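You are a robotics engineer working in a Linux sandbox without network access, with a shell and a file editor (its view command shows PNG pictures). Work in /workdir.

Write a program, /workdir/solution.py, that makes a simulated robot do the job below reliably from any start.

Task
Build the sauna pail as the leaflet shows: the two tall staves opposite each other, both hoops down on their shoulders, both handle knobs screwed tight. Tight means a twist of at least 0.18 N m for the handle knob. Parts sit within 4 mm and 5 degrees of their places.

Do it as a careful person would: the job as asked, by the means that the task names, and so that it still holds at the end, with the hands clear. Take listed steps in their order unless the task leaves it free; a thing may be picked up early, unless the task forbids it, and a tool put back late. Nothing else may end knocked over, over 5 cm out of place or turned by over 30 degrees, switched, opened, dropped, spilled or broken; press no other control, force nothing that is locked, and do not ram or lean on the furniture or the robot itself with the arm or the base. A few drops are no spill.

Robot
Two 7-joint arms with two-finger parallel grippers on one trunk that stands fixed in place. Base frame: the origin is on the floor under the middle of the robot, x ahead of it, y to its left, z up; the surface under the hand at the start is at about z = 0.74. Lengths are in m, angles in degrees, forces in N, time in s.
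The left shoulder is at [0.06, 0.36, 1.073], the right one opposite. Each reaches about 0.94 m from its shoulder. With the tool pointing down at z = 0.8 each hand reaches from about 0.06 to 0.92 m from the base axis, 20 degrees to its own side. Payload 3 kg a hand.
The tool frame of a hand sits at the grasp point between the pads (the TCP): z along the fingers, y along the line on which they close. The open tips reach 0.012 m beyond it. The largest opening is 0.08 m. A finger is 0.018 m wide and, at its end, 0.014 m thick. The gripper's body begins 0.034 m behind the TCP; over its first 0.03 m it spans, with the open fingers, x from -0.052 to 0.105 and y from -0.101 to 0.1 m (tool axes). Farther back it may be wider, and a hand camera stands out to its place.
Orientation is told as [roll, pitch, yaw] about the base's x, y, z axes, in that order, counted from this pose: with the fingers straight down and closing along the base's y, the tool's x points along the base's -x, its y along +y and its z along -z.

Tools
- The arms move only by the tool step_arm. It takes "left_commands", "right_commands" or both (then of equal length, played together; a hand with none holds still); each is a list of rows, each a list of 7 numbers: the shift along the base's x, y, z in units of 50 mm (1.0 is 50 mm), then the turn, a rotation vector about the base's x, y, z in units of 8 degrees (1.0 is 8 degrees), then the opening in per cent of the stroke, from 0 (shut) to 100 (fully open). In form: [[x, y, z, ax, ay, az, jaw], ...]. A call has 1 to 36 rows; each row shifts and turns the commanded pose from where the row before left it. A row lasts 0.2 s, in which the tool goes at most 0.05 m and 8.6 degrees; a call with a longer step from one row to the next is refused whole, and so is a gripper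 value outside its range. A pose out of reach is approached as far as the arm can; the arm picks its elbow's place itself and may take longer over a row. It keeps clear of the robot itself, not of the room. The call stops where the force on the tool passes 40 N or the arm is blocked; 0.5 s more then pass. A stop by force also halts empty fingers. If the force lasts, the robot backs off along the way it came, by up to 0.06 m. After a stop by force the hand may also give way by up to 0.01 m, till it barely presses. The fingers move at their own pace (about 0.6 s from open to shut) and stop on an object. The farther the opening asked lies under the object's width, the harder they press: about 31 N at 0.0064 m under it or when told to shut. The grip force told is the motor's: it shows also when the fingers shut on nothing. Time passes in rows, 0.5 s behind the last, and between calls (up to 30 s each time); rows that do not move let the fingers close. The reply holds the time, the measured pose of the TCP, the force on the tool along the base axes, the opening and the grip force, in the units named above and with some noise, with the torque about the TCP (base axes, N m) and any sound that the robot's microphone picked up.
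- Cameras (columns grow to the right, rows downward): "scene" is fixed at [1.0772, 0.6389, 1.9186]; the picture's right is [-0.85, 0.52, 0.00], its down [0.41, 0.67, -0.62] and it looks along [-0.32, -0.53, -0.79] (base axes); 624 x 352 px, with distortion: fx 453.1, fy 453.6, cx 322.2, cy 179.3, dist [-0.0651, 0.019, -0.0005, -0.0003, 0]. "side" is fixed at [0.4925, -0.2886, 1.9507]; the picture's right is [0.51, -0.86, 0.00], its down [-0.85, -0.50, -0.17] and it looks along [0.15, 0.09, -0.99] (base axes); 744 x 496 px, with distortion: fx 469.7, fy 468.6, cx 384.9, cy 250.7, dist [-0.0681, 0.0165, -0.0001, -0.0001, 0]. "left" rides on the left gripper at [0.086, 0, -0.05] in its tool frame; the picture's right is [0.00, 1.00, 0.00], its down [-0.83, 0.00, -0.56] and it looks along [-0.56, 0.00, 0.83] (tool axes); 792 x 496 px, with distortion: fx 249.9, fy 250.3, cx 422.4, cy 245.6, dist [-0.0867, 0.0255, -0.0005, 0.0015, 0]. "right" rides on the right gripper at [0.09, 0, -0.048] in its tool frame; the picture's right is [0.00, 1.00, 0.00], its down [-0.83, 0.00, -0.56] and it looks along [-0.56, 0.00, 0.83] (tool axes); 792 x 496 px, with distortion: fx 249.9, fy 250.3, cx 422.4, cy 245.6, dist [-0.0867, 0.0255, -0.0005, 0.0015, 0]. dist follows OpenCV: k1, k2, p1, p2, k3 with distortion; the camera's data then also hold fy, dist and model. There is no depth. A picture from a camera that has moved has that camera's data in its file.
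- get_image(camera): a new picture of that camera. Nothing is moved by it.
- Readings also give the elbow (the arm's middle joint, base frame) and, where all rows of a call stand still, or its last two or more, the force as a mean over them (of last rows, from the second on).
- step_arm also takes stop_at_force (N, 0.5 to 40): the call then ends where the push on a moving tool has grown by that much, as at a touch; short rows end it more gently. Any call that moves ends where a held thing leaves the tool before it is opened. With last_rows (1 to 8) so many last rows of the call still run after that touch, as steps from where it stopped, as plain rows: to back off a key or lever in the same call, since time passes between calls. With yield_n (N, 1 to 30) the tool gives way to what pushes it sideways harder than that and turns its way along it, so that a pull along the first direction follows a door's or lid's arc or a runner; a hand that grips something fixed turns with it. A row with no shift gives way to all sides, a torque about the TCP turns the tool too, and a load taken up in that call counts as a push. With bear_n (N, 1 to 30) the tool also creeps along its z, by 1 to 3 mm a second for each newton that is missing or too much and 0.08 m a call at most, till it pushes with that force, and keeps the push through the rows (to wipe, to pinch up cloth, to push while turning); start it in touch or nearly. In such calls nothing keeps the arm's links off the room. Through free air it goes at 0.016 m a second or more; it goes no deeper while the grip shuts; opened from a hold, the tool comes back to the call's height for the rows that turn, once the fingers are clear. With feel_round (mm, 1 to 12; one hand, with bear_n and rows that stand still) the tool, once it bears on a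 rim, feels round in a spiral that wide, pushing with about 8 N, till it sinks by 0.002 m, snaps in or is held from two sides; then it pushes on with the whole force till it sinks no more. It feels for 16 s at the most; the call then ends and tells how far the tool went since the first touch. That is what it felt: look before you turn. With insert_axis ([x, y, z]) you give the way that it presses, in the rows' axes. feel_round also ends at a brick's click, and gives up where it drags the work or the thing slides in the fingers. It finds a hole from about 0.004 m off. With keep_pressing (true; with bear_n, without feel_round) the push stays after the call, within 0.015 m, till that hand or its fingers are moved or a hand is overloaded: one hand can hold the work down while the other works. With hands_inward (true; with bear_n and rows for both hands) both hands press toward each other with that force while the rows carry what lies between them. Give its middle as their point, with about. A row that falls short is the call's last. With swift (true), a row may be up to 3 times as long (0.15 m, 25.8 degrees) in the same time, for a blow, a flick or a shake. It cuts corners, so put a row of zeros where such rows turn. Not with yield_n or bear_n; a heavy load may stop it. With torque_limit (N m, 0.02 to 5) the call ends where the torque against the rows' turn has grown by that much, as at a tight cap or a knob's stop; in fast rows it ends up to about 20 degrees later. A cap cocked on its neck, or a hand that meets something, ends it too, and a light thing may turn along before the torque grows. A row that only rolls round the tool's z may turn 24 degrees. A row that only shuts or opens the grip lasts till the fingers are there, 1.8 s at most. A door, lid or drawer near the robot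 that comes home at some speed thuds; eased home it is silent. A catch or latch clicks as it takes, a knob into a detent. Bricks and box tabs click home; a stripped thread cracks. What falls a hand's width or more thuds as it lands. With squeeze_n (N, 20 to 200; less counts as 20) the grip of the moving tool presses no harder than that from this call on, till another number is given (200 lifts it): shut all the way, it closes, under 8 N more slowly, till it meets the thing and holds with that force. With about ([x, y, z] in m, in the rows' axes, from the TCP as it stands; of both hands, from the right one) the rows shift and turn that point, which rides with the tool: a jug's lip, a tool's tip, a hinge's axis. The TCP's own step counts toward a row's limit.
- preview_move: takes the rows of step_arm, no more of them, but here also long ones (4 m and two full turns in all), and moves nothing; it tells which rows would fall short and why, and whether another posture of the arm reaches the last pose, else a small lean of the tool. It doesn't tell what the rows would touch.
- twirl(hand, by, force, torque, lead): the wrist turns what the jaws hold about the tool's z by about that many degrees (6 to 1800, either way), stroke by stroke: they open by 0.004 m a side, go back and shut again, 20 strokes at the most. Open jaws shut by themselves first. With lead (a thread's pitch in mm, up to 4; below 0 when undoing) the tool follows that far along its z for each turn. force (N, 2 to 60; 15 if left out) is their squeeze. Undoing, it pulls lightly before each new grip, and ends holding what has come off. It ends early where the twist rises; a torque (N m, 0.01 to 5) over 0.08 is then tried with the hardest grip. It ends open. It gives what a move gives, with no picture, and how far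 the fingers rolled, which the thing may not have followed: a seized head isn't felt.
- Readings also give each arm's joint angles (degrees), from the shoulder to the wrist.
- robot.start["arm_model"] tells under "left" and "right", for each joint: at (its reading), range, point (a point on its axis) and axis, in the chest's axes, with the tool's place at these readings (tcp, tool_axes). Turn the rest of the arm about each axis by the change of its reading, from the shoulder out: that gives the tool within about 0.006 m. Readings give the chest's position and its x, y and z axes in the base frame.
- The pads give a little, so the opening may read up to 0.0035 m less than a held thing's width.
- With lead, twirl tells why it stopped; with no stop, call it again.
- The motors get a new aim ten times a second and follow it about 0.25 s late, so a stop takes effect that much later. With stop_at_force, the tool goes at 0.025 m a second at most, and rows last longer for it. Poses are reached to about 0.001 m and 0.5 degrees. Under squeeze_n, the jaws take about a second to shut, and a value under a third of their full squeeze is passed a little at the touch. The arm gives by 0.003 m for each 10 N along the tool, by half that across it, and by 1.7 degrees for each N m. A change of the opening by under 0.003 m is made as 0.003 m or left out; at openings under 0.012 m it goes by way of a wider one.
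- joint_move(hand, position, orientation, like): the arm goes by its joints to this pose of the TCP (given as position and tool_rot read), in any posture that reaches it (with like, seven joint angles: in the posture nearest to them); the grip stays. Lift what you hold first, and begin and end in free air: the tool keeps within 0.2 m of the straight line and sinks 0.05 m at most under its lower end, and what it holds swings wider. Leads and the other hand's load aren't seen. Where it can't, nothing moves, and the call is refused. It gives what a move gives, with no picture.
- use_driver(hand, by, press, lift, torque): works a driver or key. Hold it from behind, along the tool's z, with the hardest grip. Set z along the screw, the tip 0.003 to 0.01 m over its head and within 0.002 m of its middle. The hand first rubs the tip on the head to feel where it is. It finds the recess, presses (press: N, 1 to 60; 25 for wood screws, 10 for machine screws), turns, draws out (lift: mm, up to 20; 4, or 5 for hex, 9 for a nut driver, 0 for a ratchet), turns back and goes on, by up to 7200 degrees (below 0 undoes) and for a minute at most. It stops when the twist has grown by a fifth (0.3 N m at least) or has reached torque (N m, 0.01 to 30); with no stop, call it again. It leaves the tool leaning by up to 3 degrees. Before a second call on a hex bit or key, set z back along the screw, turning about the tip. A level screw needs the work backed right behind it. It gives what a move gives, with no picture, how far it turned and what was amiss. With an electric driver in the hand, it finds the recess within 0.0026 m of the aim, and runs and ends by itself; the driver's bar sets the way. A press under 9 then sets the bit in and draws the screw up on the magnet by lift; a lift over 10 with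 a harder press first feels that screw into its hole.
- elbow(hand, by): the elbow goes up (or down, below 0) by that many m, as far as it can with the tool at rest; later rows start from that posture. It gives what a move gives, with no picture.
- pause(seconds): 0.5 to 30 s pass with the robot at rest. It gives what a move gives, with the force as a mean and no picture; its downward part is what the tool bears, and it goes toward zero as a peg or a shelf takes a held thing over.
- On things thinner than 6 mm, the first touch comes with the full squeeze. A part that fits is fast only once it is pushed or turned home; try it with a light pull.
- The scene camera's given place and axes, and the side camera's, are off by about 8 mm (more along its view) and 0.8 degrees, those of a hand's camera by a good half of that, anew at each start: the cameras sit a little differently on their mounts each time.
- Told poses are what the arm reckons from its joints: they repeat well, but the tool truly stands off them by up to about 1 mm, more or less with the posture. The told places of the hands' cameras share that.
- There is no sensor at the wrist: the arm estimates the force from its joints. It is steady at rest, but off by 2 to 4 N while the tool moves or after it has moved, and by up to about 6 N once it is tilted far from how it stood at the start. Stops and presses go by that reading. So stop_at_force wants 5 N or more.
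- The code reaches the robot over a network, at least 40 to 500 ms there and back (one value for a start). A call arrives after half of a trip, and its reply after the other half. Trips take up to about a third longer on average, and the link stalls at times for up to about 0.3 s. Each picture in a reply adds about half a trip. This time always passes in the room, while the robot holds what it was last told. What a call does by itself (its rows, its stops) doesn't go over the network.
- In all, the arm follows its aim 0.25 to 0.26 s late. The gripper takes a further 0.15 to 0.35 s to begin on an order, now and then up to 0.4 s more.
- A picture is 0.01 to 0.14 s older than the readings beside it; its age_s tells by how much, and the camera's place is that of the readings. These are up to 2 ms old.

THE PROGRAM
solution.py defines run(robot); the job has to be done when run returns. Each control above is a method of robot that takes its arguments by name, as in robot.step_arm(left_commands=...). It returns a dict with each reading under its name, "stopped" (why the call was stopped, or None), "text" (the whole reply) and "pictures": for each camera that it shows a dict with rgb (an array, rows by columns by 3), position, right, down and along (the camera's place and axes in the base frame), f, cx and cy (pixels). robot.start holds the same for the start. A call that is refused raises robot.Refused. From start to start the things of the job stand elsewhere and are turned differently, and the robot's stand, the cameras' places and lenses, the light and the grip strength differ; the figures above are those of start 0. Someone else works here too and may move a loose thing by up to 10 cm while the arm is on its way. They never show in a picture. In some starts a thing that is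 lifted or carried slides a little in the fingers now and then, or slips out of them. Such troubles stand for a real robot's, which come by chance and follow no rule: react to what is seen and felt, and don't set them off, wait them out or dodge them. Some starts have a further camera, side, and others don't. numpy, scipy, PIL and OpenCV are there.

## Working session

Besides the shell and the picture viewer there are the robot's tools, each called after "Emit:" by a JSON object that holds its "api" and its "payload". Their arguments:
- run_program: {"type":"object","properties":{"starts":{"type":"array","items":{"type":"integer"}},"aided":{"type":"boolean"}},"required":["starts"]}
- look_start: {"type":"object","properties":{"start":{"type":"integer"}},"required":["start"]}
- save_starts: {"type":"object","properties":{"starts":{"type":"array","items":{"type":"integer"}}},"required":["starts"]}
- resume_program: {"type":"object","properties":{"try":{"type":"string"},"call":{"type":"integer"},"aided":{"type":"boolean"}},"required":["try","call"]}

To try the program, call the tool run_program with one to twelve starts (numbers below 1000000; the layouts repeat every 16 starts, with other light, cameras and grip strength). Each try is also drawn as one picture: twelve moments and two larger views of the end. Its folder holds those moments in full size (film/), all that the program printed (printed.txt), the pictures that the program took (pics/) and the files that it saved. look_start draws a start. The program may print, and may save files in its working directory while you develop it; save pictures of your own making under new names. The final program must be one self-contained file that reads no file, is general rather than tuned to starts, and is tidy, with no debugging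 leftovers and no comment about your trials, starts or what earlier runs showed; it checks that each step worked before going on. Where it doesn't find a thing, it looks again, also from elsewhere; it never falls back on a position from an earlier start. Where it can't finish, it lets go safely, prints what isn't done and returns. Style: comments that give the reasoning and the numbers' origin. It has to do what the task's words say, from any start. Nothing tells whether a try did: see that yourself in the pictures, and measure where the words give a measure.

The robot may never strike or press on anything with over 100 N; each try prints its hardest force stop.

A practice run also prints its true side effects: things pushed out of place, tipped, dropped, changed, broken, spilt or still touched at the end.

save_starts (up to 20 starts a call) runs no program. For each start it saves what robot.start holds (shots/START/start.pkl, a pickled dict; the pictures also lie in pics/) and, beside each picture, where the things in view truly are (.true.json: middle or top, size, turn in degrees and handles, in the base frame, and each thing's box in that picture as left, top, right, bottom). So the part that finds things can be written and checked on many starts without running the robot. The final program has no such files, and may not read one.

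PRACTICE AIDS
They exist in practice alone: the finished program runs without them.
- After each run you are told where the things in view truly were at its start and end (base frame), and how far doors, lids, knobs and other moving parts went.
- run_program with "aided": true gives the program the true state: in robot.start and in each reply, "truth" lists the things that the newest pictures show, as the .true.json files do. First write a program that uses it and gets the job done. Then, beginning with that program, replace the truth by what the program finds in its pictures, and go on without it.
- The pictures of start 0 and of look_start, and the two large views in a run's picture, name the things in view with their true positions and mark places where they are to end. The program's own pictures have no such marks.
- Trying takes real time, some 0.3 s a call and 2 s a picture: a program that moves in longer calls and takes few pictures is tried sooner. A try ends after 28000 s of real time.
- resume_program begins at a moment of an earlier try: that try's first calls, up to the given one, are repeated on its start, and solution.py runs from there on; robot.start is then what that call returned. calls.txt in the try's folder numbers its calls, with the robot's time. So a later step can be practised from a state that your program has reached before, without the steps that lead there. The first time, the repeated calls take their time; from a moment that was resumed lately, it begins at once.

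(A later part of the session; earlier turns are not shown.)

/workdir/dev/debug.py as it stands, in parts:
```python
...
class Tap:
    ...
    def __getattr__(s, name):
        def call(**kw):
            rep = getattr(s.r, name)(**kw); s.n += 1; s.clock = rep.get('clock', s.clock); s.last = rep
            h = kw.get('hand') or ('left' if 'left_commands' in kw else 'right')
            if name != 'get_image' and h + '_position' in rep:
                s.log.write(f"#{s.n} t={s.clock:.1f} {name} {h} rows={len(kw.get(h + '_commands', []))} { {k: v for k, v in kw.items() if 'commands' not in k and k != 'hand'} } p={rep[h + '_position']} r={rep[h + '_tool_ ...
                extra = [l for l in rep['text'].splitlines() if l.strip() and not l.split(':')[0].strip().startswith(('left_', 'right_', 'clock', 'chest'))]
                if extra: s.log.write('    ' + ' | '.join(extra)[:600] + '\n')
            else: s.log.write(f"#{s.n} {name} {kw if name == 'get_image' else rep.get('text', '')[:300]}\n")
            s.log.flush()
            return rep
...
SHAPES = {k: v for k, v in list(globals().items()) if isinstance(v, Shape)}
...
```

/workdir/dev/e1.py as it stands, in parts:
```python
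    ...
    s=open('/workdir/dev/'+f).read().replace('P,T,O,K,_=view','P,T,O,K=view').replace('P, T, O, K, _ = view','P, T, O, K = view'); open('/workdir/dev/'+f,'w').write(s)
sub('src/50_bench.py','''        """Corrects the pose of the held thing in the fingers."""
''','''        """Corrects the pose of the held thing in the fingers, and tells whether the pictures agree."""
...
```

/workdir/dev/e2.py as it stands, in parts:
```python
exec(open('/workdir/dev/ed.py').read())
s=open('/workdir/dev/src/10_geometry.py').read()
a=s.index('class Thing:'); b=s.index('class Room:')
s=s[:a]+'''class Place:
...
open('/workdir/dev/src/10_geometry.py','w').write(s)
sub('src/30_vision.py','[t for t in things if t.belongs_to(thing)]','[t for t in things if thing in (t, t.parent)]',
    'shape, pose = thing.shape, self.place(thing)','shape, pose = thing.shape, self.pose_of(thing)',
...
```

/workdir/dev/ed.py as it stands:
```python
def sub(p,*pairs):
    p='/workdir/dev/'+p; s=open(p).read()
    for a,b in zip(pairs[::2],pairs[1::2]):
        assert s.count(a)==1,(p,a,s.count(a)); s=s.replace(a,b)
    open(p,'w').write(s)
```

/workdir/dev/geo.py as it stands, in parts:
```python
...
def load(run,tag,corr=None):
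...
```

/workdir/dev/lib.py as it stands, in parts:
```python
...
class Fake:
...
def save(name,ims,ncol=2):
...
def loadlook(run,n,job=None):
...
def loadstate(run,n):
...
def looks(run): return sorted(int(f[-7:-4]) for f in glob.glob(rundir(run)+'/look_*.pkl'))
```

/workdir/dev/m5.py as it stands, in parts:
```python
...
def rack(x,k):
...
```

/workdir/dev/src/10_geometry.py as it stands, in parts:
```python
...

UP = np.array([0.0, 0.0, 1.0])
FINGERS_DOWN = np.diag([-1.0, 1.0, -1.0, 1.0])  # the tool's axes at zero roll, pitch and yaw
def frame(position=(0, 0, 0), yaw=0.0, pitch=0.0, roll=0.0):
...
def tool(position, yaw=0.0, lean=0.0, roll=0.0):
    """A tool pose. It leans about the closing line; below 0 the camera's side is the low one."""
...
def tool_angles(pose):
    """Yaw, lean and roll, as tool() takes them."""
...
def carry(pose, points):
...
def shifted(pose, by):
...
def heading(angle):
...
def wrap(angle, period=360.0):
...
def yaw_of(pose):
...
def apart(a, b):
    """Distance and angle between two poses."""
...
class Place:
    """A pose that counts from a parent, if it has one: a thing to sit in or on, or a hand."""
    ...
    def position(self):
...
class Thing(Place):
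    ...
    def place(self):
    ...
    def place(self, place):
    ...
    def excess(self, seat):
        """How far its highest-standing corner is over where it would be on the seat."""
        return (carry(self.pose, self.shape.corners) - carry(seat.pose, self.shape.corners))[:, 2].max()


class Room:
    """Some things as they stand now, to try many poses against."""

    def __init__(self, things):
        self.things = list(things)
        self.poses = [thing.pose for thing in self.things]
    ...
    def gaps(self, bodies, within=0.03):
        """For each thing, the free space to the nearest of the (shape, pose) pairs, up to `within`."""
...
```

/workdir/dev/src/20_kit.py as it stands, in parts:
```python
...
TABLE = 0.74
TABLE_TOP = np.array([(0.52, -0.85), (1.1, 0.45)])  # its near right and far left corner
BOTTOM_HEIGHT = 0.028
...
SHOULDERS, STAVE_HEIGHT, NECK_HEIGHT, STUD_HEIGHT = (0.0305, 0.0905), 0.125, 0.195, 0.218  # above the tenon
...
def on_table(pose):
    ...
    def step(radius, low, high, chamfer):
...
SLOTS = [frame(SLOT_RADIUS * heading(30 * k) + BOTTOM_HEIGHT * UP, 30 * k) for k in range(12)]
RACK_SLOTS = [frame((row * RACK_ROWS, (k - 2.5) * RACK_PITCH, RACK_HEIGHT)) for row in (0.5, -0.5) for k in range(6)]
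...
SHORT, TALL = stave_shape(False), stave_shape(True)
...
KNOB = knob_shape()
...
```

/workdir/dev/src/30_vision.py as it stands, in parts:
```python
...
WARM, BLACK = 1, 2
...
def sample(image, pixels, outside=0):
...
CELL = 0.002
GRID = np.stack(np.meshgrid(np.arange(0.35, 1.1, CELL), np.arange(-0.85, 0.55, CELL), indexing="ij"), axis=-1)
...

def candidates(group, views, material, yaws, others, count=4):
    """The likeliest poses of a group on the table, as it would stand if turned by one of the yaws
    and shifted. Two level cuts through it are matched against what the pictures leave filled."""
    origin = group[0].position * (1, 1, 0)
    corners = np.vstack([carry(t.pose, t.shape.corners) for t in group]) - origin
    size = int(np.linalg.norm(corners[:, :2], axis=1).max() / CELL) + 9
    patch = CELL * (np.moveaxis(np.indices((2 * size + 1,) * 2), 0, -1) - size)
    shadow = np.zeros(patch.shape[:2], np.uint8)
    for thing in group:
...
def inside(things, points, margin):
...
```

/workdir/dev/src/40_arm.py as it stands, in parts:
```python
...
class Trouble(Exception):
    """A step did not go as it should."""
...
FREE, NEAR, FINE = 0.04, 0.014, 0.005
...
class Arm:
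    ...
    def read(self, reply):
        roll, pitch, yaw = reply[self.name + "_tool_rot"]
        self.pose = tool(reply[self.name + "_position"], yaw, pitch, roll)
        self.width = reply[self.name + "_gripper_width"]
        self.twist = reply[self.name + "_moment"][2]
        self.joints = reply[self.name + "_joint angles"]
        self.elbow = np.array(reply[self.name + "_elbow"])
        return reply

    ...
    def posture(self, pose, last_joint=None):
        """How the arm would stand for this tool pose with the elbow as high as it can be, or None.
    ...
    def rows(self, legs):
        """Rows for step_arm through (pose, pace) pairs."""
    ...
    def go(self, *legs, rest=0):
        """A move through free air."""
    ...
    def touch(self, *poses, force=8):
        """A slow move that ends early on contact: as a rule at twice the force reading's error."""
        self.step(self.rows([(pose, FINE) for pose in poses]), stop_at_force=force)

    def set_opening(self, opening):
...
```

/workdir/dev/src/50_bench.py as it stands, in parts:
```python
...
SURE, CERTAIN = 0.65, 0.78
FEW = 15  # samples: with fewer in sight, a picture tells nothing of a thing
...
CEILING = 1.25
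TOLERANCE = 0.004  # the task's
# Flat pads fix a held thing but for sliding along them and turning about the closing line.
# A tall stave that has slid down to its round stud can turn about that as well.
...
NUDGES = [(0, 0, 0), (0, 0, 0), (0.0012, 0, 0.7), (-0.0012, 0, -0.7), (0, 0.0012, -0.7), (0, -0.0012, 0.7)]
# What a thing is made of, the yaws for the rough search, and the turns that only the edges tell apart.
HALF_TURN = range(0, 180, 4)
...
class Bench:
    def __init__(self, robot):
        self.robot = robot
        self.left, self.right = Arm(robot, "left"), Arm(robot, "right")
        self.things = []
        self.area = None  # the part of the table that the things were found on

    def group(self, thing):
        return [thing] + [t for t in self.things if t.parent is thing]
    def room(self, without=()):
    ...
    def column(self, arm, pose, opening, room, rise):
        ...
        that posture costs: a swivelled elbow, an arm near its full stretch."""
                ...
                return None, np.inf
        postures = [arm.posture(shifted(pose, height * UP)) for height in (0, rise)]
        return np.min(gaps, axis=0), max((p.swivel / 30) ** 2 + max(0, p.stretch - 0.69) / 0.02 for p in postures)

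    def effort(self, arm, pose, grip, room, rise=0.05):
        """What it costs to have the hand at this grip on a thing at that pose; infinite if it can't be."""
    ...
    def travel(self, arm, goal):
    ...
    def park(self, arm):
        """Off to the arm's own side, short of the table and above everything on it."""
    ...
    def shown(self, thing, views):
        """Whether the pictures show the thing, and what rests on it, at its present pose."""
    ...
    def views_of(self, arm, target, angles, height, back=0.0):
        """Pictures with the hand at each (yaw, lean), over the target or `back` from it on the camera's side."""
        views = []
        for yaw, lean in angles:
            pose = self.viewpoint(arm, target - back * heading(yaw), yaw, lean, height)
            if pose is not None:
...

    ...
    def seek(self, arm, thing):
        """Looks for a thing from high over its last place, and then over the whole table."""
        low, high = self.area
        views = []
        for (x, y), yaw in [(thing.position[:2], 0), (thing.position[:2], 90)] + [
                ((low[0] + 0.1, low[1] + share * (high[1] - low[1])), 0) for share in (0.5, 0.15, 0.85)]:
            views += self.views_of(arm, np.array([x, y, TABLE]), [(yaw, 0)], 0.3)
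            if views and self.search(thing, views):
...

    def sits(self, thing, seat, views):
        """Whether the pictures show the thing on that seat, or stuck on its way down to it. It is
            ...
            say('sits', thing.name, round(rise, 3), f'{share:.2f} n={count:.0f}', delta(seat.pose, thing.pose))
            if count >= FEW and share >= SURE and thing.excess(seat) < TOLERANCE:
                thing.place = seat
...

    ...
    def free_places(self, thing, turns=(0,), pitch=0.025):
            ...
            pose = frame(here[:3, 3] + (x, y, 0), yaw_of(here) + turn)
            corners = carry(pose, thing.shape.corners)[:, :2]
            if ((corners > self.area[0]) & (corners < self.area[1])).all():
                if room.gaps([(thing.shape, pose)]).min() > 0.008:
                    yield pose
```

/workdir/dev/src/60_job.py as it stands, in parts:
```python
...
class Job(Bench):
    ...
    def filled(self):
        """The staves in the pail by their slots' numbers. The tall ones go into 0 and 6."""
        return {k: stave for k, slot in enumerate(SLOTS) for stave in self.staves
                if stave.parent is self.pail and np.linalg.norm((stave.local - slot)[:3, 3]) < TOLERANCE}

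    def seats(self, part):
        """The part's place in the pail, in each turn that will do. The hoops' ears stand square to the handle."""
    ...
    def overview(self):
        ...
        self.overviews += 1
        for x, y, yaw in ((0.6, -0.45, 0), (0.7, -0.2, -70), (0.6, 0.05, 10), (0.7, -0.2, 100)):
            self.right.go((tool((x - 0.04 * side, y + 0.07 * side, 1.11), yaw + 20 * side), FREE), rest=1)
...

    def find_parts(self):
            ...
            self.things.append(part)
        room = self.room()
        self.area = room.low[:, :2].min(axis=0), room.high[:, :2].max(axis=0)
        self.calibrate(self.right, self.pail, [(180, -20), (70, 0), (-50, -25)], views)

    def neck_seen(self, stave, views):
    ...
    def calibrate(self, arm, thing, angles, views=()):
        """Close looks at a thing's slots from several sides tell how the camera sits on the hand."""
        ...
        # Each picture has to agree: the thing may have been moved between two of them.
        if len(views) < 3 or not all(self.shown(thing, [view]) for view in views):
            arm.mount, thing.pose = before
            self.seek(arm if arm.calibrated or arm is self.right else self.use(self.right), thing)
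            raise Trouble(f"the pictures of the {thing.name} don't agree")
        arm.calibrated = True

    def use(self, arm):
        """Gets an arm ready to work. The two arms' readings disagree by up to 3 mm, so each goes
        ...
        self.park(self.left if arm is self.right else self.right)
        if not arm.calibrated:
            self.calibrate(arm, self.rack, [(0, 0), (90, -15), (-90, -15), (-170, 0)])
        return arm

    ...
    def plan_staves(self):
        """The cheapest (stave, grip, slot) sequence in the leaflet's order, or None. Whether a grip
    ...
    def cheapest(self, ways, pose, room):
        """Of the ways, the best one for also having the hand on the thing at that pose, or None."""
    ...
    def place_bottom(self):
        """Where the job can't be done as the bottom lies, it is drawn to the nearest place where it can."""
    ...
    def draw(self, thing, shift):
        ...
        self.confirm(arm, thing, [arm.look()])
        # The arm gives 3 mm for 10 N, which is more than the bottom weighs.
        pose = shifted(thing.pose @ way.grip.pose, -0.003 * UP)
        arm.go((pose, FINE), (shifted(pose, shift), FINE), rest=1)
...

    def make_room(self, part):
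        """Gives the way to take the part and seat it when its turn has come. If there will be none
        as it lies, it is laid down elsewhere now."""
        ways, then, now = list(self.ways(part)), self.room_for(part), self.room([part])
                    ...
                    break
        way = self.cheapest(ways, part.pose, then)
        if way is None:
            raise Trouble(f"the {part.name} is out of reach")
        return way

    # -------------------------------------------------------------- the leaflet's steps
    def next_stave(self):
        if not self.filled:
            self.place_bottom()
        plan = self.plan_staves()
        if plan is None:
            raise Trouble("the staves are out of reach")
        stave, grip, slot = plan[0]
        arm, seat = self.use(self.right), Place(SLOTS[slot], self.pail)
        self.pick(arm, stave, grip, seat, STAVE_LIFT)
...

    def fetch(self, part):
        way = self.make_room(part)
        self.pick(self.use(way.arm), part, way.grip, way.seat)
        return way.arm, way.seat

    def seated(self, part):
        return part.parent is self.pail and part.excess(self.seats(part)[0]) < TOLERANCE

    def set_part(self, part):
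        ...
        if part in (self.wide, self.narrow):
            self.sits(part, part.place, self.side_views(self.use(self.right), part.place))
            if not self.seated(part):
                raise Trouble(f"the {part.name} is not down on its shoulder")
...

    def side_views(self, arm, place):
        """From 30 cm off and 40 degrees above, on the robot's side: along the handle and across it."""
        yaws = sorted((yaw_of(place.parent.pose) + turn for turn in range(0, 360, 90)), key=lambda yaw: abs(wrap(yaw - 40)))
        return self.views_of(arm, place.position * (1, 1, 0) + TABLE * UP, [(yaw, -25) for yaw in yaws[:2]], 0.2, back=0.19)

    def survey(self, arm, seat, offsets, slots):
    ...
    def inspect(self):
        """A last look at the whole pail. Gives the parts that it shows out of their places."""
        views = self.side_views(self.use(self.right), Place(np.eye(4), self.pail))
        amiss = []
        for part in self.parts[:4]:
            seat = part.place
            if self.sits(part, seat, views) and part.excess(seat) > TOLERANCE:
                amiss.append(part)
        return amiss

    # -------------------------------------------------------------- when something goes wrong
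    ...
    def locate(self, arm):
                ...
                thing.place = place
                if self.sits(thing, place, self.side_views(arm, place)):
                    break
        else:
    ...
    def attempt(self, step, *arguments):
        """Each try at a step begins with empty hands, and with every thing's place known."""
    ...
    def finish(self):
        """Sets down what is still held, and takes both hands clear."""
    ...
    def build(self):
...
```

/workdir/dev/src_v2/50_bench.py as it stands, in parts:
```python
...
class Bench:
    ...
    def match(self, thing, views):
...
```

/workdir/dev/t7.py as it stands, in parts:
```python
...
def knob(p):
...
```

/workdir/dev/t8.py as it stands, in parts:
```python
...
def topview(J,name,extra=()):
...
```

```bash
cd /workdir; python - <<'E'
exec(open('dev/ed.py').read())
sub('src/10_geometry.py','''[:, 2].max()


class Room''','''[:, 2].max()

    def rests_on(self, seat):
        shift, turn = apart(self.pose, seat.pose)
        return max(shift, self.excess(seat)) < TOLERANCE and turn < TURN_TOLERANCE


class Room''',
'''UP = np.array''','''TOLERANCE, TURN_TOLERANCE = 0.004, 5.0  # the task's
UP = np.array''')
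sub('src/50_bench.py','''TOLERANCE = 0.004  # the task's
''','',
'''share >= SURE and thing.excess(seat) < TOLERANCE:''','''share >= SURE and thing.rests_on(seat):''')
sub('src/60_job.py',
'''        return {k: stave for k, slot in enumerate(SLOTS) for stave in self.staves
                if stave.parent is self.pail and np.linalg.norm((stave.local - slot)[:3, 3]) < TOLERANCE}
''','''        slots = {round(yaw_of(stave.local) / 30) % 12: stave for stave in self.staves if stave.parent is self.pail}
        return {k: stave for k, stave in slots.items() if stave.rests_on(Place(SLOTS[k], self.pail))}
''',
'''        self.things = []
        for arm in (self.left, self.right):
            arm.go((shifted(arm.pose, (1.12 - arm.position[2]) * UP), FREE))
''','''        self.things = []
        for arm in (self.left, self.right):
            arm.step(arm.rows([(shifted(arm.pose, (1.12 - arm.position[2]) * UP), FREE)]))
''',
'''        self.calibrate(self.right, self.pail, [(180, -20), (70, 0), (-50, -25)], views)
''','''        if not self.calibrate(self.right, self.pail, [(180, -20), (70, 0), (-50, -25)], views):
            raise Trouble("the pictures of the pail's bottom don't agree")
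''',
'''        if len(views) < 3 or not all(self.shown(thing, [view]) for view in views):
            arm.mount, thing.pose = before
            self.seek(arm if arm.calibrated or arm is self.right else self.use(self.right), thing)
            raise Trouble(f"the pictures of the {thing.name} don't agree")
        arm.calibrated = True
''','''        shares = [share for share, count in (match([thing], [view], self.things) for view in views) if count >= FEW]
        say('shares', np.round(shares, 2))
        arm.calibrated = len(shares) >= 3 and min(shares) >= SURE
        if not arm.calibrated:
            arm.mount, thing.pose = before
        return arm.calibrated
''',
'''        if not arm.calibrated:
            self.calibrate(arm, self.rack, [(0, 0), (90, -15), (-90, -15), (-170, 0)])
''','''        if not arm.calibrated and not self.calibrate(arm, self.rack, [(0, 0), (90, -15), (-90, -15), (-170, 0)]):
            self.seek(self.use(self.right), self.rack)
            raise Trouble("the pictures of the rack don't agree")
''',
'''        # The arm gives 3 mm for 10 N, which is more than the bottom weighs.
        pose = shifted(thing.pose @ way.grip.pose, -0.003 * UP)''','''        # The arm gives 3 mm for 10 N, which is more than the bottom weighs; 2 mm are for errors.
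        pose = shifted(thing.pose @ way.grip.pose, -0.005 * UP)''',
'''        """Gives the way to take the part and seat it when its turn has come. If there will be none
        as it lies, it is laid down elsewhere now."""''','''        """Gives the way to take the part and seat it when its turn has come, or None. If there will
        be none as it lies, it is laid down elsewhere now."""''',
'''        way = self.cheapest(ways, part.pose, then)
        if way is None:
            raise Trouble(f"the {part.name} is out of reach")
        return way
''','''        return self.cheapest(ways, part.pose, then)
''',
'''            self.place_bottom()
        plan =''','''            self.place_bottom()
            # Once the pail stands, the hand can't get at small things that lie close to it.
            for part in [self.bar] + self.knobs:
                self.make_room(part)
        plan =''',
'''        way = self.make_room(part)
''','''        way = self.make_room(part)
        if way is None:
            raise Trouble(f"the {part.name} is out of reach")
''',
'''        return part.parent is self.pail and part.excess(self.seats(part)[0]) < TOLERANCE
''','''        return any(part.rests_on(seat) for seat in self.seats(part))
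''',
'''            self.sits(part, part.place, self.side_views(self.use(self.right), part.place))
''','''            self.sits(part, part.place, self.side_views(self.use(self.right)))
''',
'''    def side_views(self, arm, place):
        """From 30 cm off and 40 degrees above, on the robot's side: along the handle and across it."""
        yaws = sorted((yaw_of(place.parent.pose) + turn for turn in range(0, 360, 90)), key=lambda yaw: abs(wrap(yaw - 40)))
        return self.views_of(arm, place.position * (1, 1, 0) + TABLE * UP, [(yaw, -25) for yaw in yaws[:2]], 0.2, back=0.19)
''','''    def side_views(self, arm):
        """The pail from the robot's side, along the handle and across it."""
        yaws = sorted((yaw_of(self.pail.pose) + turn for turn in range(0, 360, 90)), key=lambda yaw: abs(wrap(yaw - 40)))
        return self.views_of(arm, self.pail.position, [(yaw, -25) for yaw in yaws[:2]], 0.2, back=0.19)
''',
'''        views = self.side_views(self.use(self.right), Place(np.eye(4), self.pail))
        amiss = []
        for part in self.parts[:4]:
            seat = part.place
            if self.sits(part, seat, views) and part.excess(seat) > TOLERANCE:
                amiss.append(part)
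        return amiss
''','''        views = self.side_views(self.use(self.right))
        return [part for part in self.parts[:4] if self.sits(part, part.place, views) and not self.seated(part)]
''',
'''                if self.sits(thing, place, self.side_views(arm, place)):
''','''                top = place.position + thing.shape.high[2] * UP
                views = self.side_views(arm) if thing in (self.wide, self.narrow) else self.views_of(arm, top, [(0, 0), (90, 0)], 0.08)
                if self.sits(thing, place, views):
''',
'''        if not self.filled:
            self.attempt(self.place_bottom)
            # The hand can't get at small things that lie close to the pail once that stands.
            for part in [self.bar] + self.knobs:
                with suppress(Trouble):
                    self.attempt(self.make_room, part)
''','')
E
cat > dev/t10.py <<'E'
exec(open('/workdir/dev/lib.py').read())
def say(*a): print('   ',*a)
for k,st,ns in ((2,63,(65,67)),(3,109,(111,113)),(9,64,(66,68))):
    J=loadstate((29,k),st); s=next(s for s in J.staves if s.parent is None)
    views=[loadlook((29,k),n,J)[1] for n in ns]
    slot=min(RACK_SLOTS,key=lambda sl: np.linalg.norm(((J.rack.pose@sl)[:3,3]-s.position)[:2]))
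    t=time.time(); print(k,J.sits(s,Place(slot,J.rack),views),time.time()-t)
    used=[x.local[:3,3] for x in J.staves if x.parent is J.rack]
    for sl in [sl for sl in RACK_SLOTS if min(np.linalg.norm(sl[:3,3]-u) for u in used)>0.01][:2]:
        g=Thing('ghost',SHORT,sl,J.rack); J.things.append(g); print(' ghost',J.sits(g,Place(sl,J.rack),views)); J.things.remove(g)
E
python dev/t10.py
```

```text
    sits short stave 0.0 0.95 n=32 [-0.2 -0.1  0.4] [ 0.3 -0.2 -0.1]
2 True 0.2654991149902344
    sits ghost 0.0 0.02 n=124 [-0.  0.  0.] [ 0.   0.1 -0.1]
    sits ghost 0.008 0.13 n=117 [-7.6  4.1  8.2] [ 1.6 11.7 -1. ]
    sits ghost 0.016 0.13 n=98 [-4.7  3.7 12.4] [-5.1 11.4  1.3]
    sits ghost 0.024 0.04 n=134 [ 0.4  1.9 22.9] [ 1.4  6.6 -3.2]
    sits ghost 0.032 0.13 n=137 [-3.5  3.4 36.4] [-1.  13.8 -0.2]
    sits ghost 0.04 0.08 n=146 [-2.2  1.5 40.2] [ 0.6 12.8 -1.6]
    sits ghost 0.048 0.07 n=144 [-0.8  1.5 43.4] [ 0.6 11.8 -1.7]
    sits ghost 0.056 0.06 n=156 [ 2.   0.2 50.3] [ 1.3 10.1  0.2]
    sits ghost 0.064 0.04 n=156 [ 3.2 -2.1 73.5] [ 3.2  6.3 -8.2]
 ghost False
    sits ghost 0.0 0.04 n=89 [ 0.1 -0.  -0. ] [-0.1  0.4 -0. ]
    sits ghost 0.008 0.06 n=97 [-0.2 -0.2  9.8] [ 0.6  2.4 -0.3]
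    sits ghost 0.016 0.20 n=74 [-3.7 -0.3 10.9] [-0.3 11.4  1. ]
    sits ghost 0.024 0.08 n=105 [ 1.1  0.9 19.7] [3.2 2.5 1. ]
    sits ghost 0.032 0.09 n=123 [ 0.1 -1.9 34.2] [3.7 4.3 2.3]
    sits ghost 0.04 0.09 n=126 [ 1.6 -0.2 45.6] [3.6 4.8 1.2]
    sits ghost 0.048 0.10 n=130 [ 2.2 -0.1 47.4] [5.5 4.3 0.9]
    sits ghost 0.056 0.09 n=142 [ 2.7 -1.2 47.4] [ 5.9 -5.5 -1.6]
    sits ghost 0.064 0.08 n=154 [ 2.8 -3.5 69.4] [ 5.2 -1.3 -7.7]
 ghost False
    sits short stave 0.0 1.00 n=98 [-0.   0.2  0.2] [-0.1  0.   0.1]
3 True 0.24389934539794922
    sits ghost 0.0 0.29 n=41 [0.1 0.  0.1] [-0.2  0.2  0.1]
    sits ghost 0.008 0.64 n=64 [ 2.9 -3.2 17.2] [ 1.6  3.9 -1.8]
    sits ghost 0.016 0.62 n=64 [ 2.4 -3.  18.3] [ 1.8  4.4 -4.1]
    sits ghost 0.024 0.43 n=62 [ 3.1 -2.9 28. ] [ 2.   3.1 -5.8]
    sits ghost 0.032 0.46 n=65 [ 3.6 -3.5 38.6] [ 1.3  2.6 -5.8]
    sits ghost 0.04 0.46 n=68 [ 3.7 -3.9 39.4] [ 1.1  2.5 -6.2]
    sits ghost 0.048 0.51 n=87 [ 3.4 -3.  54.8] [ 1.5  2.7 -8.2]
    sits ghost 0.056 0.51 n=86 [ 3.  -3.1 55. ] [ 1.4  2.9 -9. ]
    sits ghost 0.064 0.25 n=90 [ 5.  -3.6 65.1] [ 2.5 -2.3  1.3]
 ghost False
    sits ghost 0.0 0.07 n=26 [ 0. -0. -0.] [ 0.1  0.1 -0. ]
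    sits ghost 0.008 0.16 n=37 [-5.4 -0.2 10.6] [-3.3  3.8  0.1]
    sits ghost 0.016 0.19 n=38 [-3.3  3.4 16.9] [-1.7  2.7 -0. ]
    sits ghost 0.024 0.25 n=44 [ 3.   2.9 35.1] [-1.6 -0.6  5.8]
    sits ghost 0.032 0.26 n=43 [ 2.9  2.8 34.4] [-1.9 -1.1  4.6]
    sits ghost 0.04 0.39 n=47 [ 4.   2.3 41. ] [0.5 1.7 6. ]
    sits ghost 0.048 0.30 n=40 [-3.1 -1.2 45.4] [-0.4  5.8  1.7]
    sits ghost 0.056 0.45 n=61 [ 5.   0.  66.4] [-2.5 -2.5  4.3]
    sits ghost 0.064 0.42 n=60 [ 5.1 -0.1 66.3] [-2.5 -2.5  4.3]
 ghost False
    sits short stave 0.0 0.90 n=55 [-0.  -0.3  0.3] [ 0.1 -0.1 -0.1]
9 True 0.29391050338745117
    sits ghost 0.0 0.08 n=36 [0.1 0.  0. ] [ 0.1  0.5 -0.2]
    sits ghost 0.008 0.52 n=32 [4.4 4.3 2.3] [-2.3 -5.4  1. ]
    sits ghost 0.016 0.37 n=53 [ 4.7  1.6 26.6] [ 1.5 -1.5 -1.6]
    sits ghost 0.024 0.38 n=53 [ 4.8  1.3 27. ] [ 1.5 -1.4 -0.9]
    sits ghost 0.032 0.43 n=47 [ 4.7  2.7 35.8] [6.  0.8 0.2]
    sits ghost 0.04 0.41 n=52 [ 4.6  2.  39.9] [ 4.2 -0.7  0.4]
    sits ghost 0.048 0.41 n=53 [ 4.2  1.9 41.7] [ 4.5 -1.5  3. ]
    sits ghost 0.056 0.26 n=49 [ 1.   5.6 51.7] [ 1.8 -3.5 -1.6]
    sits ghost 0.064 0.23 n=50 [ 1.   5.3 52.9] [ 1.8 -3.4 -0.7]
 ghost False
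    sits ghost 0.0 0.01 n=127 [ 0.1 -0.   0. ] [ 0.1  0.2 -0.1]
    sits ghost 0.008 0.06 n=136 [-5.4 -1.4 13.3] [ 7.4 11.2 -3.3]
    sits ghost 0.016 0.09 n=138 [-4.7  0.4 17.5] [ 7.3 15.4  1. ]
    sits ghost 0.024 0.06 n=140 [-2.5 -1.4 21.5] [2.  8.9 0. ]
    sits ghost 0.032 0.03 n=142 [-1.2 -0.7 30.3] [-3.1  7.2 -2.8]
    sits ghost 0.04 0.02 n=142 [ 2.3 -2.  41.3] [ 2.1  2.9 -3.2]
    sits ghost 0.048 0.03 n=139 [ 3.9 -3.1 52.1] [ 0.3 -1.6 -6. ]
    sits ghost 0.056 0.03 n=139 [-0.7 -1.5 55. ] [ 1.2  0.7 -1. ]
    sits ghost 0.064 0.02 n=137 [ 0.5 -0.4 62.8] [-4.2  2.6  1.7]
 ghost False
```

```bash
cd /workdir; cat > dev/mock.py <<'E'
# offline dry run of the motion logic: ideal robot, no pictures.  mock.py [q] [v] layout[:seed] ...
import sys
exec(open('/workdir/dev/lib.py').read())
VERB='v' in sys.argv
def say(*a): pass
class Mock(Fake):
    class Refused(Exception): pass
    def __init__(s,k): super().__init__(k); s.t=0; s.n=0; s.pics=0; s.maxsw=0; s.grip=0
    def reply(s,stopped=None):
        r={'stopped':stopped,'text':'','clock':s.t}
        for a in (s.job.left,s.job.right):
            y,p,ro=tool_angles(a.pose); po=a.posture(a.pose,a.joints[6]); q=list(a.joints)
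            if po: q[6]=po.last_joint
            r.update({a.name+'_position':a.position.copy(),a.name+'_tool_rot':[ro,p,y],a.name+'_gripper_width':a.width,a.name+'_contact_force':[0,0,0],a.name+'_moment':[0,0,0.3*(a.opening==0)],a.name+'_joint angles':q,a.name+'_elbow':po.elbow if po else a.elbow})
        return r
    def step_arm(s,left_commands=None,right_commands=None,**k):
        a=s.job.left if left_commands else s.job.right; rows=left_commands or right_commands; s.t+=0.8+0.2*len(rows); s.n+=1
        P=a.pose.copy(); bad=0
        for r in rows:
            assert np.linalg.norm(r[:3])<=1 and np.linalg.norm(r[3:6])*8<=8.6,r
            P[:3,3]+=np.array(r[:3])*.05; P[:3,:3]=Rotation.from_rotvec(np.array(r[3:6])*8,degrees=True).as_matrix()@P[:3,:3]
            po=a.posture(P,a.joints[6])
            if po is None: bad+=1
            else: s.maxsw=max(s.maxsw,po.swivel); a.joints=[0]*6+[po.last_joint]
        if bad: print('   !! unreachable rows',bad,np.round(P[:3,3],3),np.round(tool_angles(P)))
        a.pose=P; a.width=rows[-1][6]*0.0008 or s.grip
        if a.held is not None and a.held.shape is KNOB and 'stop_at_force' in k and a.position[2]>0.9:
            d=min(np.linalg.norm((a.held.position-s.job.filled[j].position)[:2]) for j in (0,6))
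            a.pose=shifted(a.pose,(s.job.pail.position[2]+BOTTOM_HEIGHT+STUD_HEIGHT-0.003*(d<0.003)-a.held.position[2])*UP)
        return s.reply()
    def elbow(s,**k): return s.reply()
    def pause(s,**k): return s.reply()
    def twirl(s,**k): s.job.right.pose=shifted(s.job.right.pose,-0.006*UP); s.t+=180; return s.reply('twist')
def look(a): a.robot.pics+=1
Arm.look=look; Bench.track=lambda *a,**k:True
def follow(self,arm,views): arm.in_sight=True
Bench.follow=follow
def sits(self,t,seat,views):
    if len(views)<2: print('   !! side views',len(views))
    return True
Bench.sits=sits
def fk(self,knob,seat):
    a=self.right; a.set_opening(0.044); a.go((shifted(a.pose,0.015*UP),FINE)); knob.local=seat.local
Job.find_knob=fk
def cal(self,arm,thing,angles,views=()):
    n=len(self.views_of(arm,thing.position,angles,0.13))
    if n<3: print('   !! calibration views',n)
    arm.calibrated=True; return True
Job.calibrate=cal
_pick=Bench.pick
def pick(self,arm,thing,grip,target,*a):
    self.robot.grip=grip.width
    if target.parent is None: self.notes.append(f'move {thing.name}({arm.name[0]},{np.linalg.norm(target.position-thing.position)*100:.0f}cm,{wrap(yaw_of(target.pose)-yaw_of(thing.pose)):.0f},lean{tool_angles(grip.pose)[1]:.0f}{"" if self.filled else ",early"})')
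    elif arm is self.left: self.notes.append('L:'+thing.name)
    return _pick(self,arm,thing,grip,target,*a)
Bench.pick=pick
_draw=Job.draw
def draw(self,t,shift): self.notes.append(f'draw {np.round(shift[:2]*100)}'); return _draw(self,t,shift)
Job.draw=draw
_init=Trouble.__init__
def tinit(s,*a): _init(s,*a); VERB and print('   trouble',*a)
Trouble.__init__=tinit
def first_state(k):
    for run in (30,31,32,29,10,9,8):
        fs=sorted(glob.glob(f'/workdir/runs/{run:03d}_start*/state_*.pkl'))
        for f in fs:
            n=int(f.split('start')[1].split('/')[0])
            if n%16==k: return pickle.load(open(f,'rb'))
def mockjob(k,seed=0):
    M=Mock(0); J=Job(M); M.job=J; st=first_state(k)
    if st is None: return None,None
    allt=[J.pail,J.rack,J.wide,J.narrow,J.liner,J.bar]+J.knobs+J.staves
    for t,(n,s,l,p) in zip(allt,st['T']):
        t.shape=SHAPES[s]; t.local=l if t in J.staves else on_table(l)
        if t in J.staves: t.name=n
    J.things=allt; room=J.room(); J.area=room.low[:,:2].min(axis=0),room.high[:,:2].max(axis=0); J.notes=[]
    if seed:
        rng=np.random.default_rng(seed*16+k); t=([J.pail]*2+J.parts)[seed%8]
        while True:
            pose=frame(t.position+rng.uniform(0.04,0.1)*heading(rng.uniform(0,360)),yaw_of(t.pose)+rng.uniform(-20,20)); c=carry(pose,t.shape.corners)[:,:2]
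            if J.room([t]).gaps([(t.shape,pose)]).min()>0.01 and (c>TABLE_TOP[0]-0.02).all(): break
        J.notes.append(f'[{t.name} {np.round((pose-t.pose)[:2,3]*100)}]'); t.pose=pose
    for a in (J.left,J.right): a.go((shifted(a.pose,(1.12-a.position[2])*UP),FREE))
    J.park(J.left); J.right.calibrated=True
    return J,M
if sys.argv[0].endswith('mock.py'):
  quick='q' in sys.argv
  for arg in [a for a in sys.argv[1:] if a not in 'qv']:
    J,M=mockjob(*map(int,arg.split(':'))); t=time.time()
    if J is None: continue
    try:
        if quick:
            J.attempt(J.next_stave)
            for s,g,j in J.plan_staves(): s.place=Place(SLOTS[j],J.pail)
            J.travel(J.right,tool((0.6,-0.2,1.1)))
        J.build(); J.finish(); r='ok'
    except Trouble as e: r='TROUBLE '+str(e)
    print(arg,r,f'phi={yaw_of(J.pail.pose):.0f} t={M.t:.0f} cpu={time.time()-t:.0f} sw={M.maxsw:.0f}',' '.join(J.notes),flush=True)
E
export OMP_NUM_THREADS=1 OPENBLAS_NUM_THREADS=1; (python dev/mock.py q 0 1 2 3 4 5 6 > /tmp/a.txt 2>&1 &  python dev/mock.py q 7 8 9 10 11 12 13 >/tmp/b.txt 2>&1; wait); cat /tmp/a.txt /tmp/b.txt
```

```text
0 ok phi=34 t=711 cpu=37 sw=31 move handle bar(r,13cm,0,lean0,early) L:wide hoop
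1 ok phi=41 t=742 cpu=38 sw=18 move handle bar(r,13cm,-15,lean0,early) move first knob(r,3cm,0,lean0,early) L:wide hoop
2 ok phi=31 t=719 cpu=35 sw=29 move handle bar(r,8cm,0,lean0,early) L:wide hoop
3 ok phi=29 t=715 cpu=37 sw=24 move handle bar(r,10cm,0,lean0,early) L:wide hoop
4 ok phi=16 t=719 cpu=43 sw=18 draw [-4. -1.] move handle bar(r,24cm,-60,lean0,early) L:wide hoop
5 ok phi=33 t=770 cpu=45 sw=19 draw [-4.  0.] move handle bar(r,22cm,0,lean20,early) move wide hoop(l,0cm,15,lean0) L:wide hoop
6 ok phi=23 t=732 cpu=35 sw=17 move handle bar(r,13cm,15,lean0,early) move wide hoop(l,0cm,15,lean30) L:wide hoop
7 TROUBLE no clear way for the right arm phi=14 t=133 cpu=20 sw=3 draw [-4.  0.] move handle bar(r,12cm,0,lean0,early)
8 ok phi=33 t=743 cpu=44 sw=20 draw [-4.  0.] move handle bar(r,18cm,-45,lean0,early) L:wide hoop
9 ok phi=21 t=706 cpu=38 sw=18 draw [-1.  0.] move handle bar(r,26cm,-45,lean0,early) L:wide hoop
10 ok phi=16 t=744 cpu=35 sw=19 draw [-3. -1.] move handle bar(r,10cm,0,lean0,early) move wide hoop(l,0cm,15,lean0) L:wide hoop
11 TROUBLE the handle bar is out of reach phi=34 t=178 cpu=28 sw=33 L:wide hoop
12 ok phi=33 t=753 cpu=49 sw=21 draw [-4. -1.] move handle bar(r,21cm,-60,lean0,early) L:wide hoop
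13 ok phi=19 t=752 cpu=40 sw=17 draw [-3.  0.] move handle bar(r,8cm,0,lean0,early) move wide hoop(l,0cm,-30,lean-30) move narrow hoop(r,4cm,-15,lean0)
```

```bash
cd /workdir; cat > dev/t11.py <<'E'
import sys,traceback; sys.argv[0]='x'
exec(open('/workdir/dev/mock.py').read()); exec(open('/workdir/dev/t8.py').read().split('import sys')[1].split("if __name__")[0])
ims=[]
for arg in sys.argv[1:]:
    J,M=mockjob(*map(int,arg.split(':'))); a=topview(J,'')
    TRIES=1
    try:
        J.attempt(J.next_stave)
        for s,g,j in J.plan_staves(): s.place=Place(SLOTS[j],J.pail)
        J.travel(J.right,tool((0.6,-0.2,1.1))); J.build()
    except Trouble as e:
        tb=e.__cause__.__traceback__; print(arg,e,' < '.join(f'{f.name}:{f.lineno}' for f in traceback.extract_tb(tb)[::-1]))
        while tb.tb_next: tb=tb.tb_next
        L=tb.tb_frame.f_locals
        if 'goal' in L: print('from',np.round(L['arm'].position,3),np.round(tool_angles(L['arm'].pose)),'to',np.round(L['goal'][:3,3],3),np.round(tool_angles(L['goal'])),L['arm'].held and L['arm'].held.name,len(L['ways']))
    ims+=[cv2.resize(i,None,fx=.6,fy=.6,interpolation=cv2.INTER_AREA) for i in (a,topview(J,''))]
save('a',ims,2)
E
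python dev/t11.py 7 11
```

```text
7 no clear way for the right arm route:866 < travel:869 < lower:1052 < next_stave:1408 < attempt:1584
from [0.657 0.198 1.118] [ 86. -30.   0.] to [ 0.819 -0.165  1.014] [-76. -30.   0.] tall stave 0
11 the handle bar is out of reach fetch:1413 < set_part:1423 < attempt:1584
```

View /workdir/v/a.png

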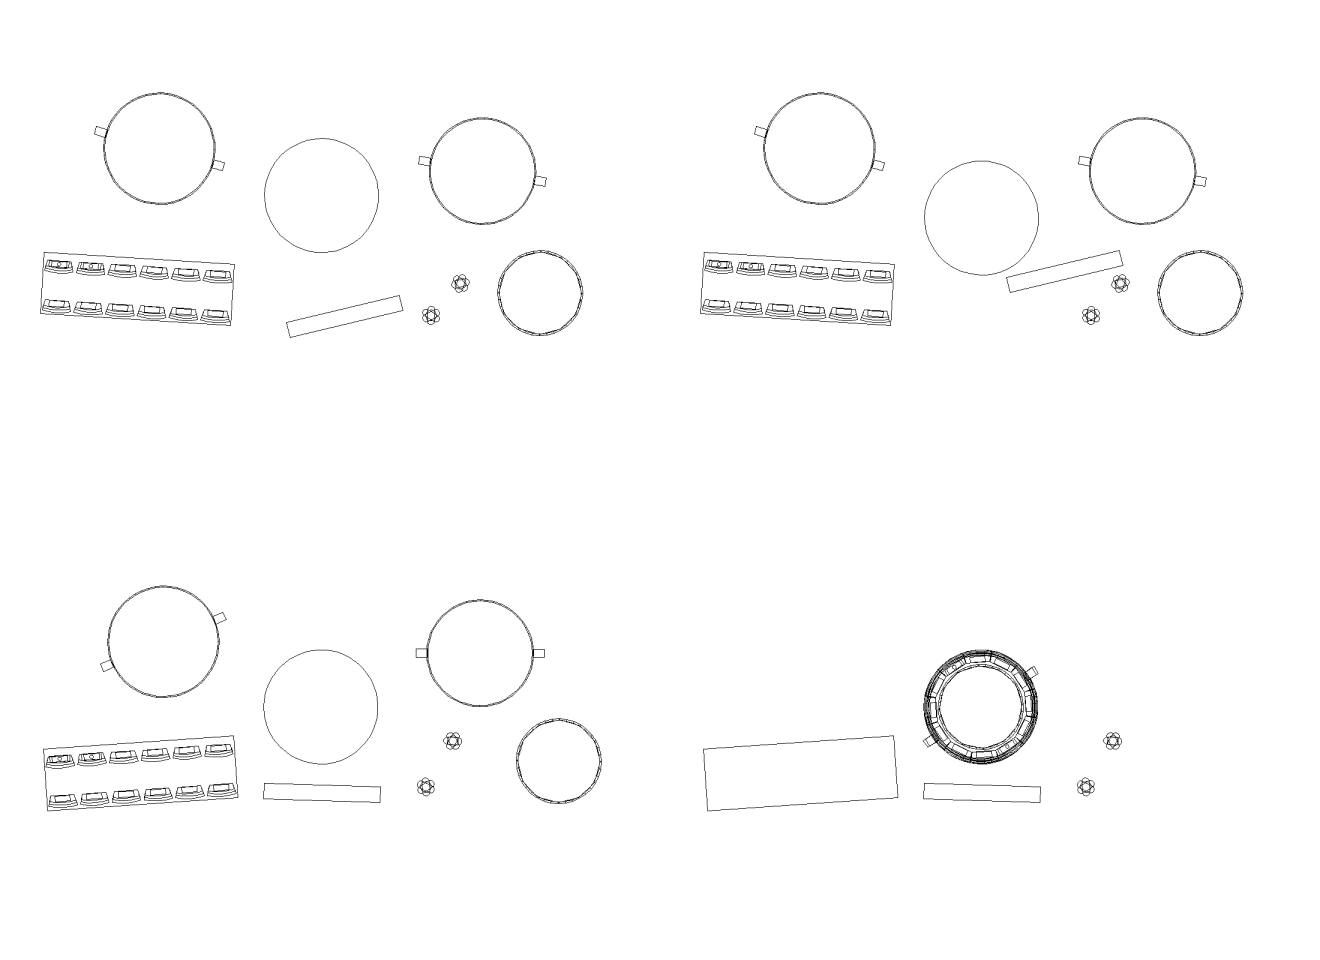

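```bash
cd /workdir; cat > /tmp/t.py <<'E'
exec(open('/workdir/dev/lib.py').read())
J=Job(Fake(0)); a=J.right; print(a.upper_arm+a.forearm)
for x in (0.80,0.81,0.813,0.819):
  for z in (0.954,1.014,1.034,1.06):
    p=a.posture(tool((x,-0.165,z),-76,-30)); print(x,z,p and (p.last_joint,round(p.swivel),round(p.stretch,3)))
for z in (0.953,1.05,1.1,1.118,1.14):
    p=a.posture(tool((0.657,0.198,z),86,-30)); print(z,p and (p.last_joint,round(p.swivel),round(p.stretch,3)))
E
python /tmp/t.py
```

```text
0.7193225472671855
0.8 0.954 (np.float64(106.0), 3, np.float64(0.691))
0.8 1.014 (np.float64(104.0), 1, np.float64(0.699))
0.8 1.034 (np.float64(102.0), 2, np.float64(0.703))
0.8 1.06 (np.float64(100.0), 3, np.float64(0.708))
0.81 0.954 (np.float64(106.0), 1, np.float64(0.7))
0.81 1.014 (np.float64(102.0), 1, np.float64(0.708))
0.81 1.034 (np.float64(100.0), 3, np.float64(0.711))
0.81 1.06 None
0.813 0.954 (np.float64(106.0), 3, np.float64(0.703))
0.813 1.014 (np.float64(102.0), 1, np.float64(0.71))
0.813 1.034 None
0.813 1.06 None
0.819 0.954 (np.float64(104.0), 1, np.float64(0.708))
0.819 1.014 None
0.819 1.034 None
0.819 1.06 None
0.953 (np.float64(-66.0), 1, np.float64(0.666))
1.05 (np.float64(-60.0), 1, np.float64(0.677))
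1.1 (np.float64(-56.0), 1, np.float64(0.687))
1.118 (np.float64(-56.0), 1, np.float64(0.692))
1.14 (np.float64(-54.0), 0, np.float64(0.698))
```

```bash
cd /workdir; python - <<'E'
exec(open('dev/ed.py').read())
sub('src/50_bench.py',
'''        postures = [arm.posture(shifted(pose, height * UP)) for height in (0, rise)]
''','''        postures = [arm.posture(shifted(pose, height * UP)) for height in (0, rise)]
        if max(p.stretch for p in postures) > arm.upper_arm + arm.forearm - 0.015:  # leaves 8 mm for corrections
            return None, np.inf
''',
'''        self.area = None  # the part of the table that the things were found on
''','''        self.top = None  # the cells of GRID that are bare table but for the things
''',
'''        low, high = self.area
        views = []
        for (x, y), yaw in [(thing.position[:2], 0), (thing.position[:2], 90)] + [
                ((low[0] + 0.1, low[1] + share * (high[1] - low[1])), 0) for share in (0.5, 0.15, 0.85)]:
''','''        views = []
        for x, y, yaw in [(*thing.position[:2], 0), (*thing.position[:2], 90), *OVERVIEW]:
''',
'''            corners = carry(pose, thing.shape.corners)[:, :2]
            if ((corners > self.area[0]) & (corners < self.area[1])).all():
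                if room.gaps([(thing.shape, pose)]).min() > 0.008:
                    yield pose''','''            cells = (carry(pose, thing.shape.skin)[None, :, :2] - GRID[0, 0]) / CELL
            if sample(self.top, cells[..., ::-1]).all() and room.gaps([(thing.shape, pose)]).min() > 0.012:
                yield pose''',
'''# What a thing is made of''','''OVERVIEW = [(0.6, -0.45, 0), (0.7, -0.2, -70), (0.6, 0.05, 10), (0.7, -0.2, 100)]  # x, y, yaw: they cover the table
# What a thing is made of''')
sub('src/60_job.py',
'''in ((0.6, -0.45, 0), (0.7, -0.2, -70), (0.6, 0.05, 10), (0.7, -0.2, 100)):''','''in OVERVIEW:''',
'''        room = self.room()
        self.area = room.low[:, :2].min(axis=0), room.high[:, :2].max(axis=0)
''','''        self.top = bare_table(views, self.things)
''')
sub('src/30_vision.py','''def candidates(''','''def bare_table(views, things):
    """The cells of GRID that have nothing on them but these things, and lie 12 mm from all else."""
    points = np.dstack([GRID, np.full(GRID.shape[:2], TABLE)])
    bare = (filled(views, points, WARM)[0] < 0.5) | inside(things, points + 0.002 * UP, 0.012)
    bare = cv2.morphologyEx(bare.astype(np.uint8), cv2.MORPH_CLOSE, np.ones((15, 15)))  # what they hide
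    return cv2.erode(bare, np.ones((13, 13)), borderValue=0)


def candidates(''')
sub('mock.py','''room=J.room(); J.area=room.low[:,:2].min(axis=0),room.high[:,:2].max(axis=0);''','''J.top=((GRID>TABLE_TOP[0]+0.015)&(GRID<(0.98,0.43))).all(axis=2).astype(np.uint8);''')
E
cat > /tmp/t.py <<'E'
exec(open('/workdir/dev/lib.py').read())
ims=[]
for k in (0,1,3,7,11,12):
    st=sorted(glob.glob(f'runs/029_start{k}/state_*'))[0]; J=loadstate((29,k),int(st[-7:-4]))
    views=[loadlook((29,k),n,J)[1] for n in looks((29,k))[:4]]
    m=bare_table(views,J.things); pts=np.dstack([GRID, np.full(GRID.shape[:2], TABLE)])
    im=np.dstack([m*200,(filled(views,pts,WARM)[0]<.5)*100+m*100,inside(J.things,pts+0.002*UP,0.001)*255]).astype(np.uint8)
    ims.append(im[::-1,::-1])
save('a',ims,2)
E
python /tmp/t.py
```

```text
(no output)
```

View /workdir/v/a.png

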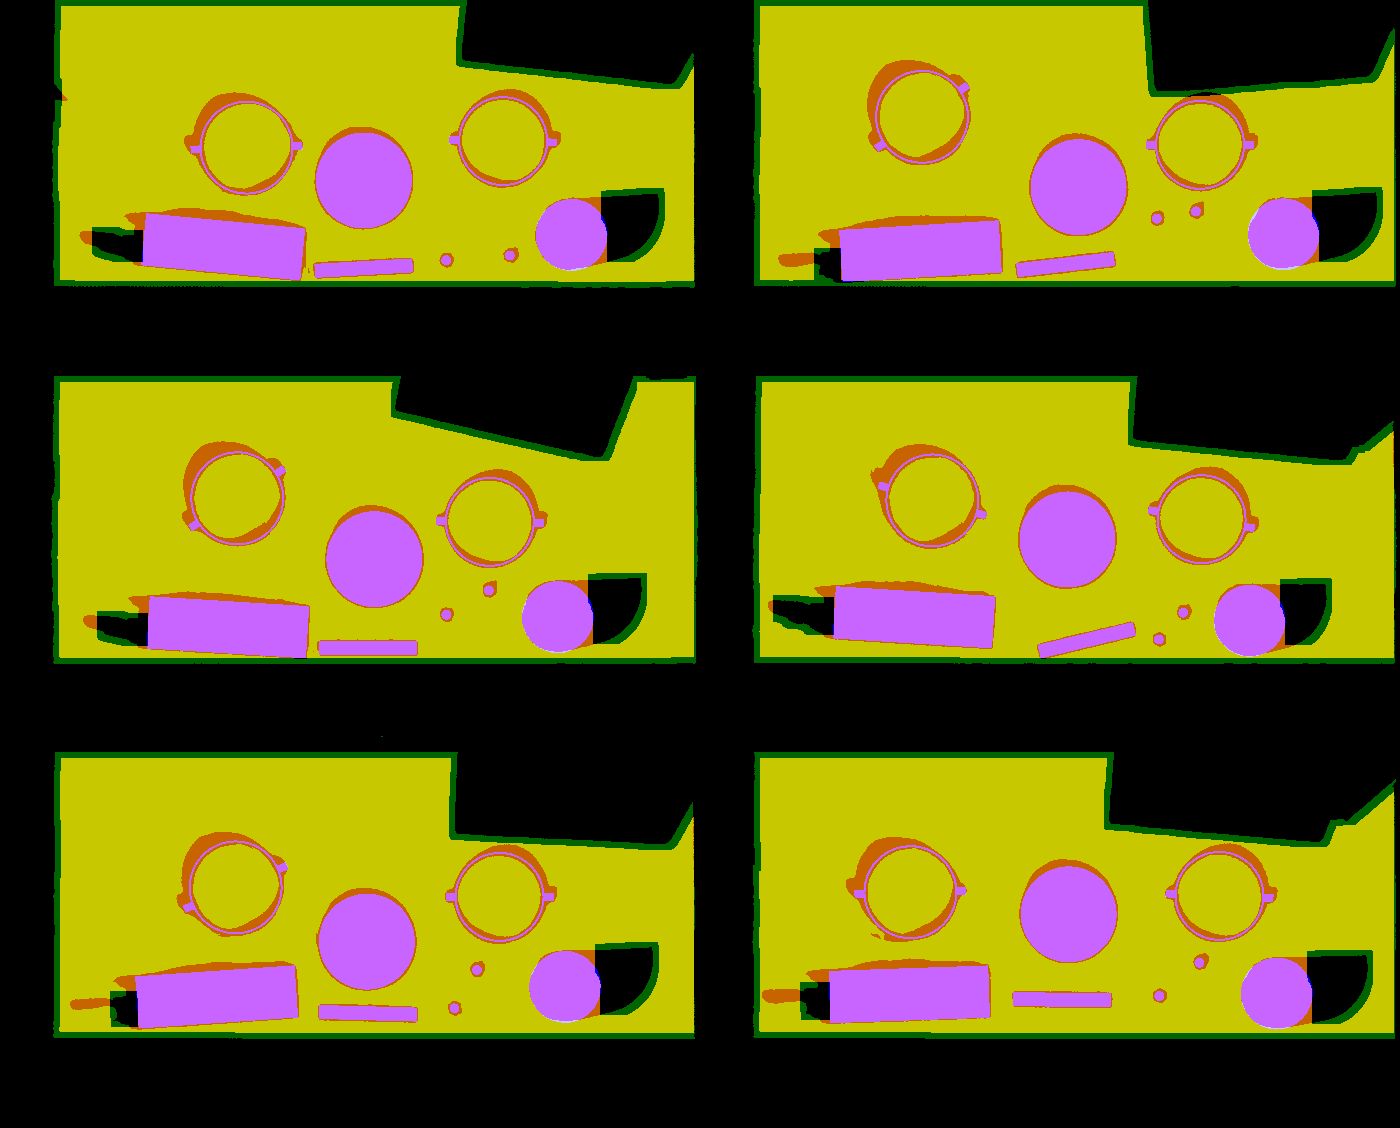

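```bash
cd /workdir; python - <<'E'
exec(open('dev/ed.py').read())
sub('mock.py',"if n%16==k: return pickle.load(open(f,'rb'))","if n%16==k: return dict(pickle.load(open(f,'rb')),run=(run,n),n=int(f[-7:-4]))",
"J.top=((GRID>TABLE_TOP[0]+0.015)&(GRID<(0.98,0.43))).all(axis=2).astype(np.uint8);","S=loadstate(st['run'],st['n']); J.top=bare_table([loadlook(st['run'],n,S)[1] for n in looks(st['run'])[:4]],S.things);")
E
export OMP_NUM_THREADS=1 OPENBLAS_NUM_THREADS=1; (python dev/mock.py q 0 1 2 3 4 5 6 > /tmp/a.txt 2>&1 &  python dev/mock.py q 7 8 9 10 11 12 13 >/tmp/b.txt 2>&1; wait); cat /tmp/a.txt /tmp/b.txt
```

```text
Still running in the background as job /tmp/bash_jobs.1000/3ba7d9b42644 (pid 7510).
```

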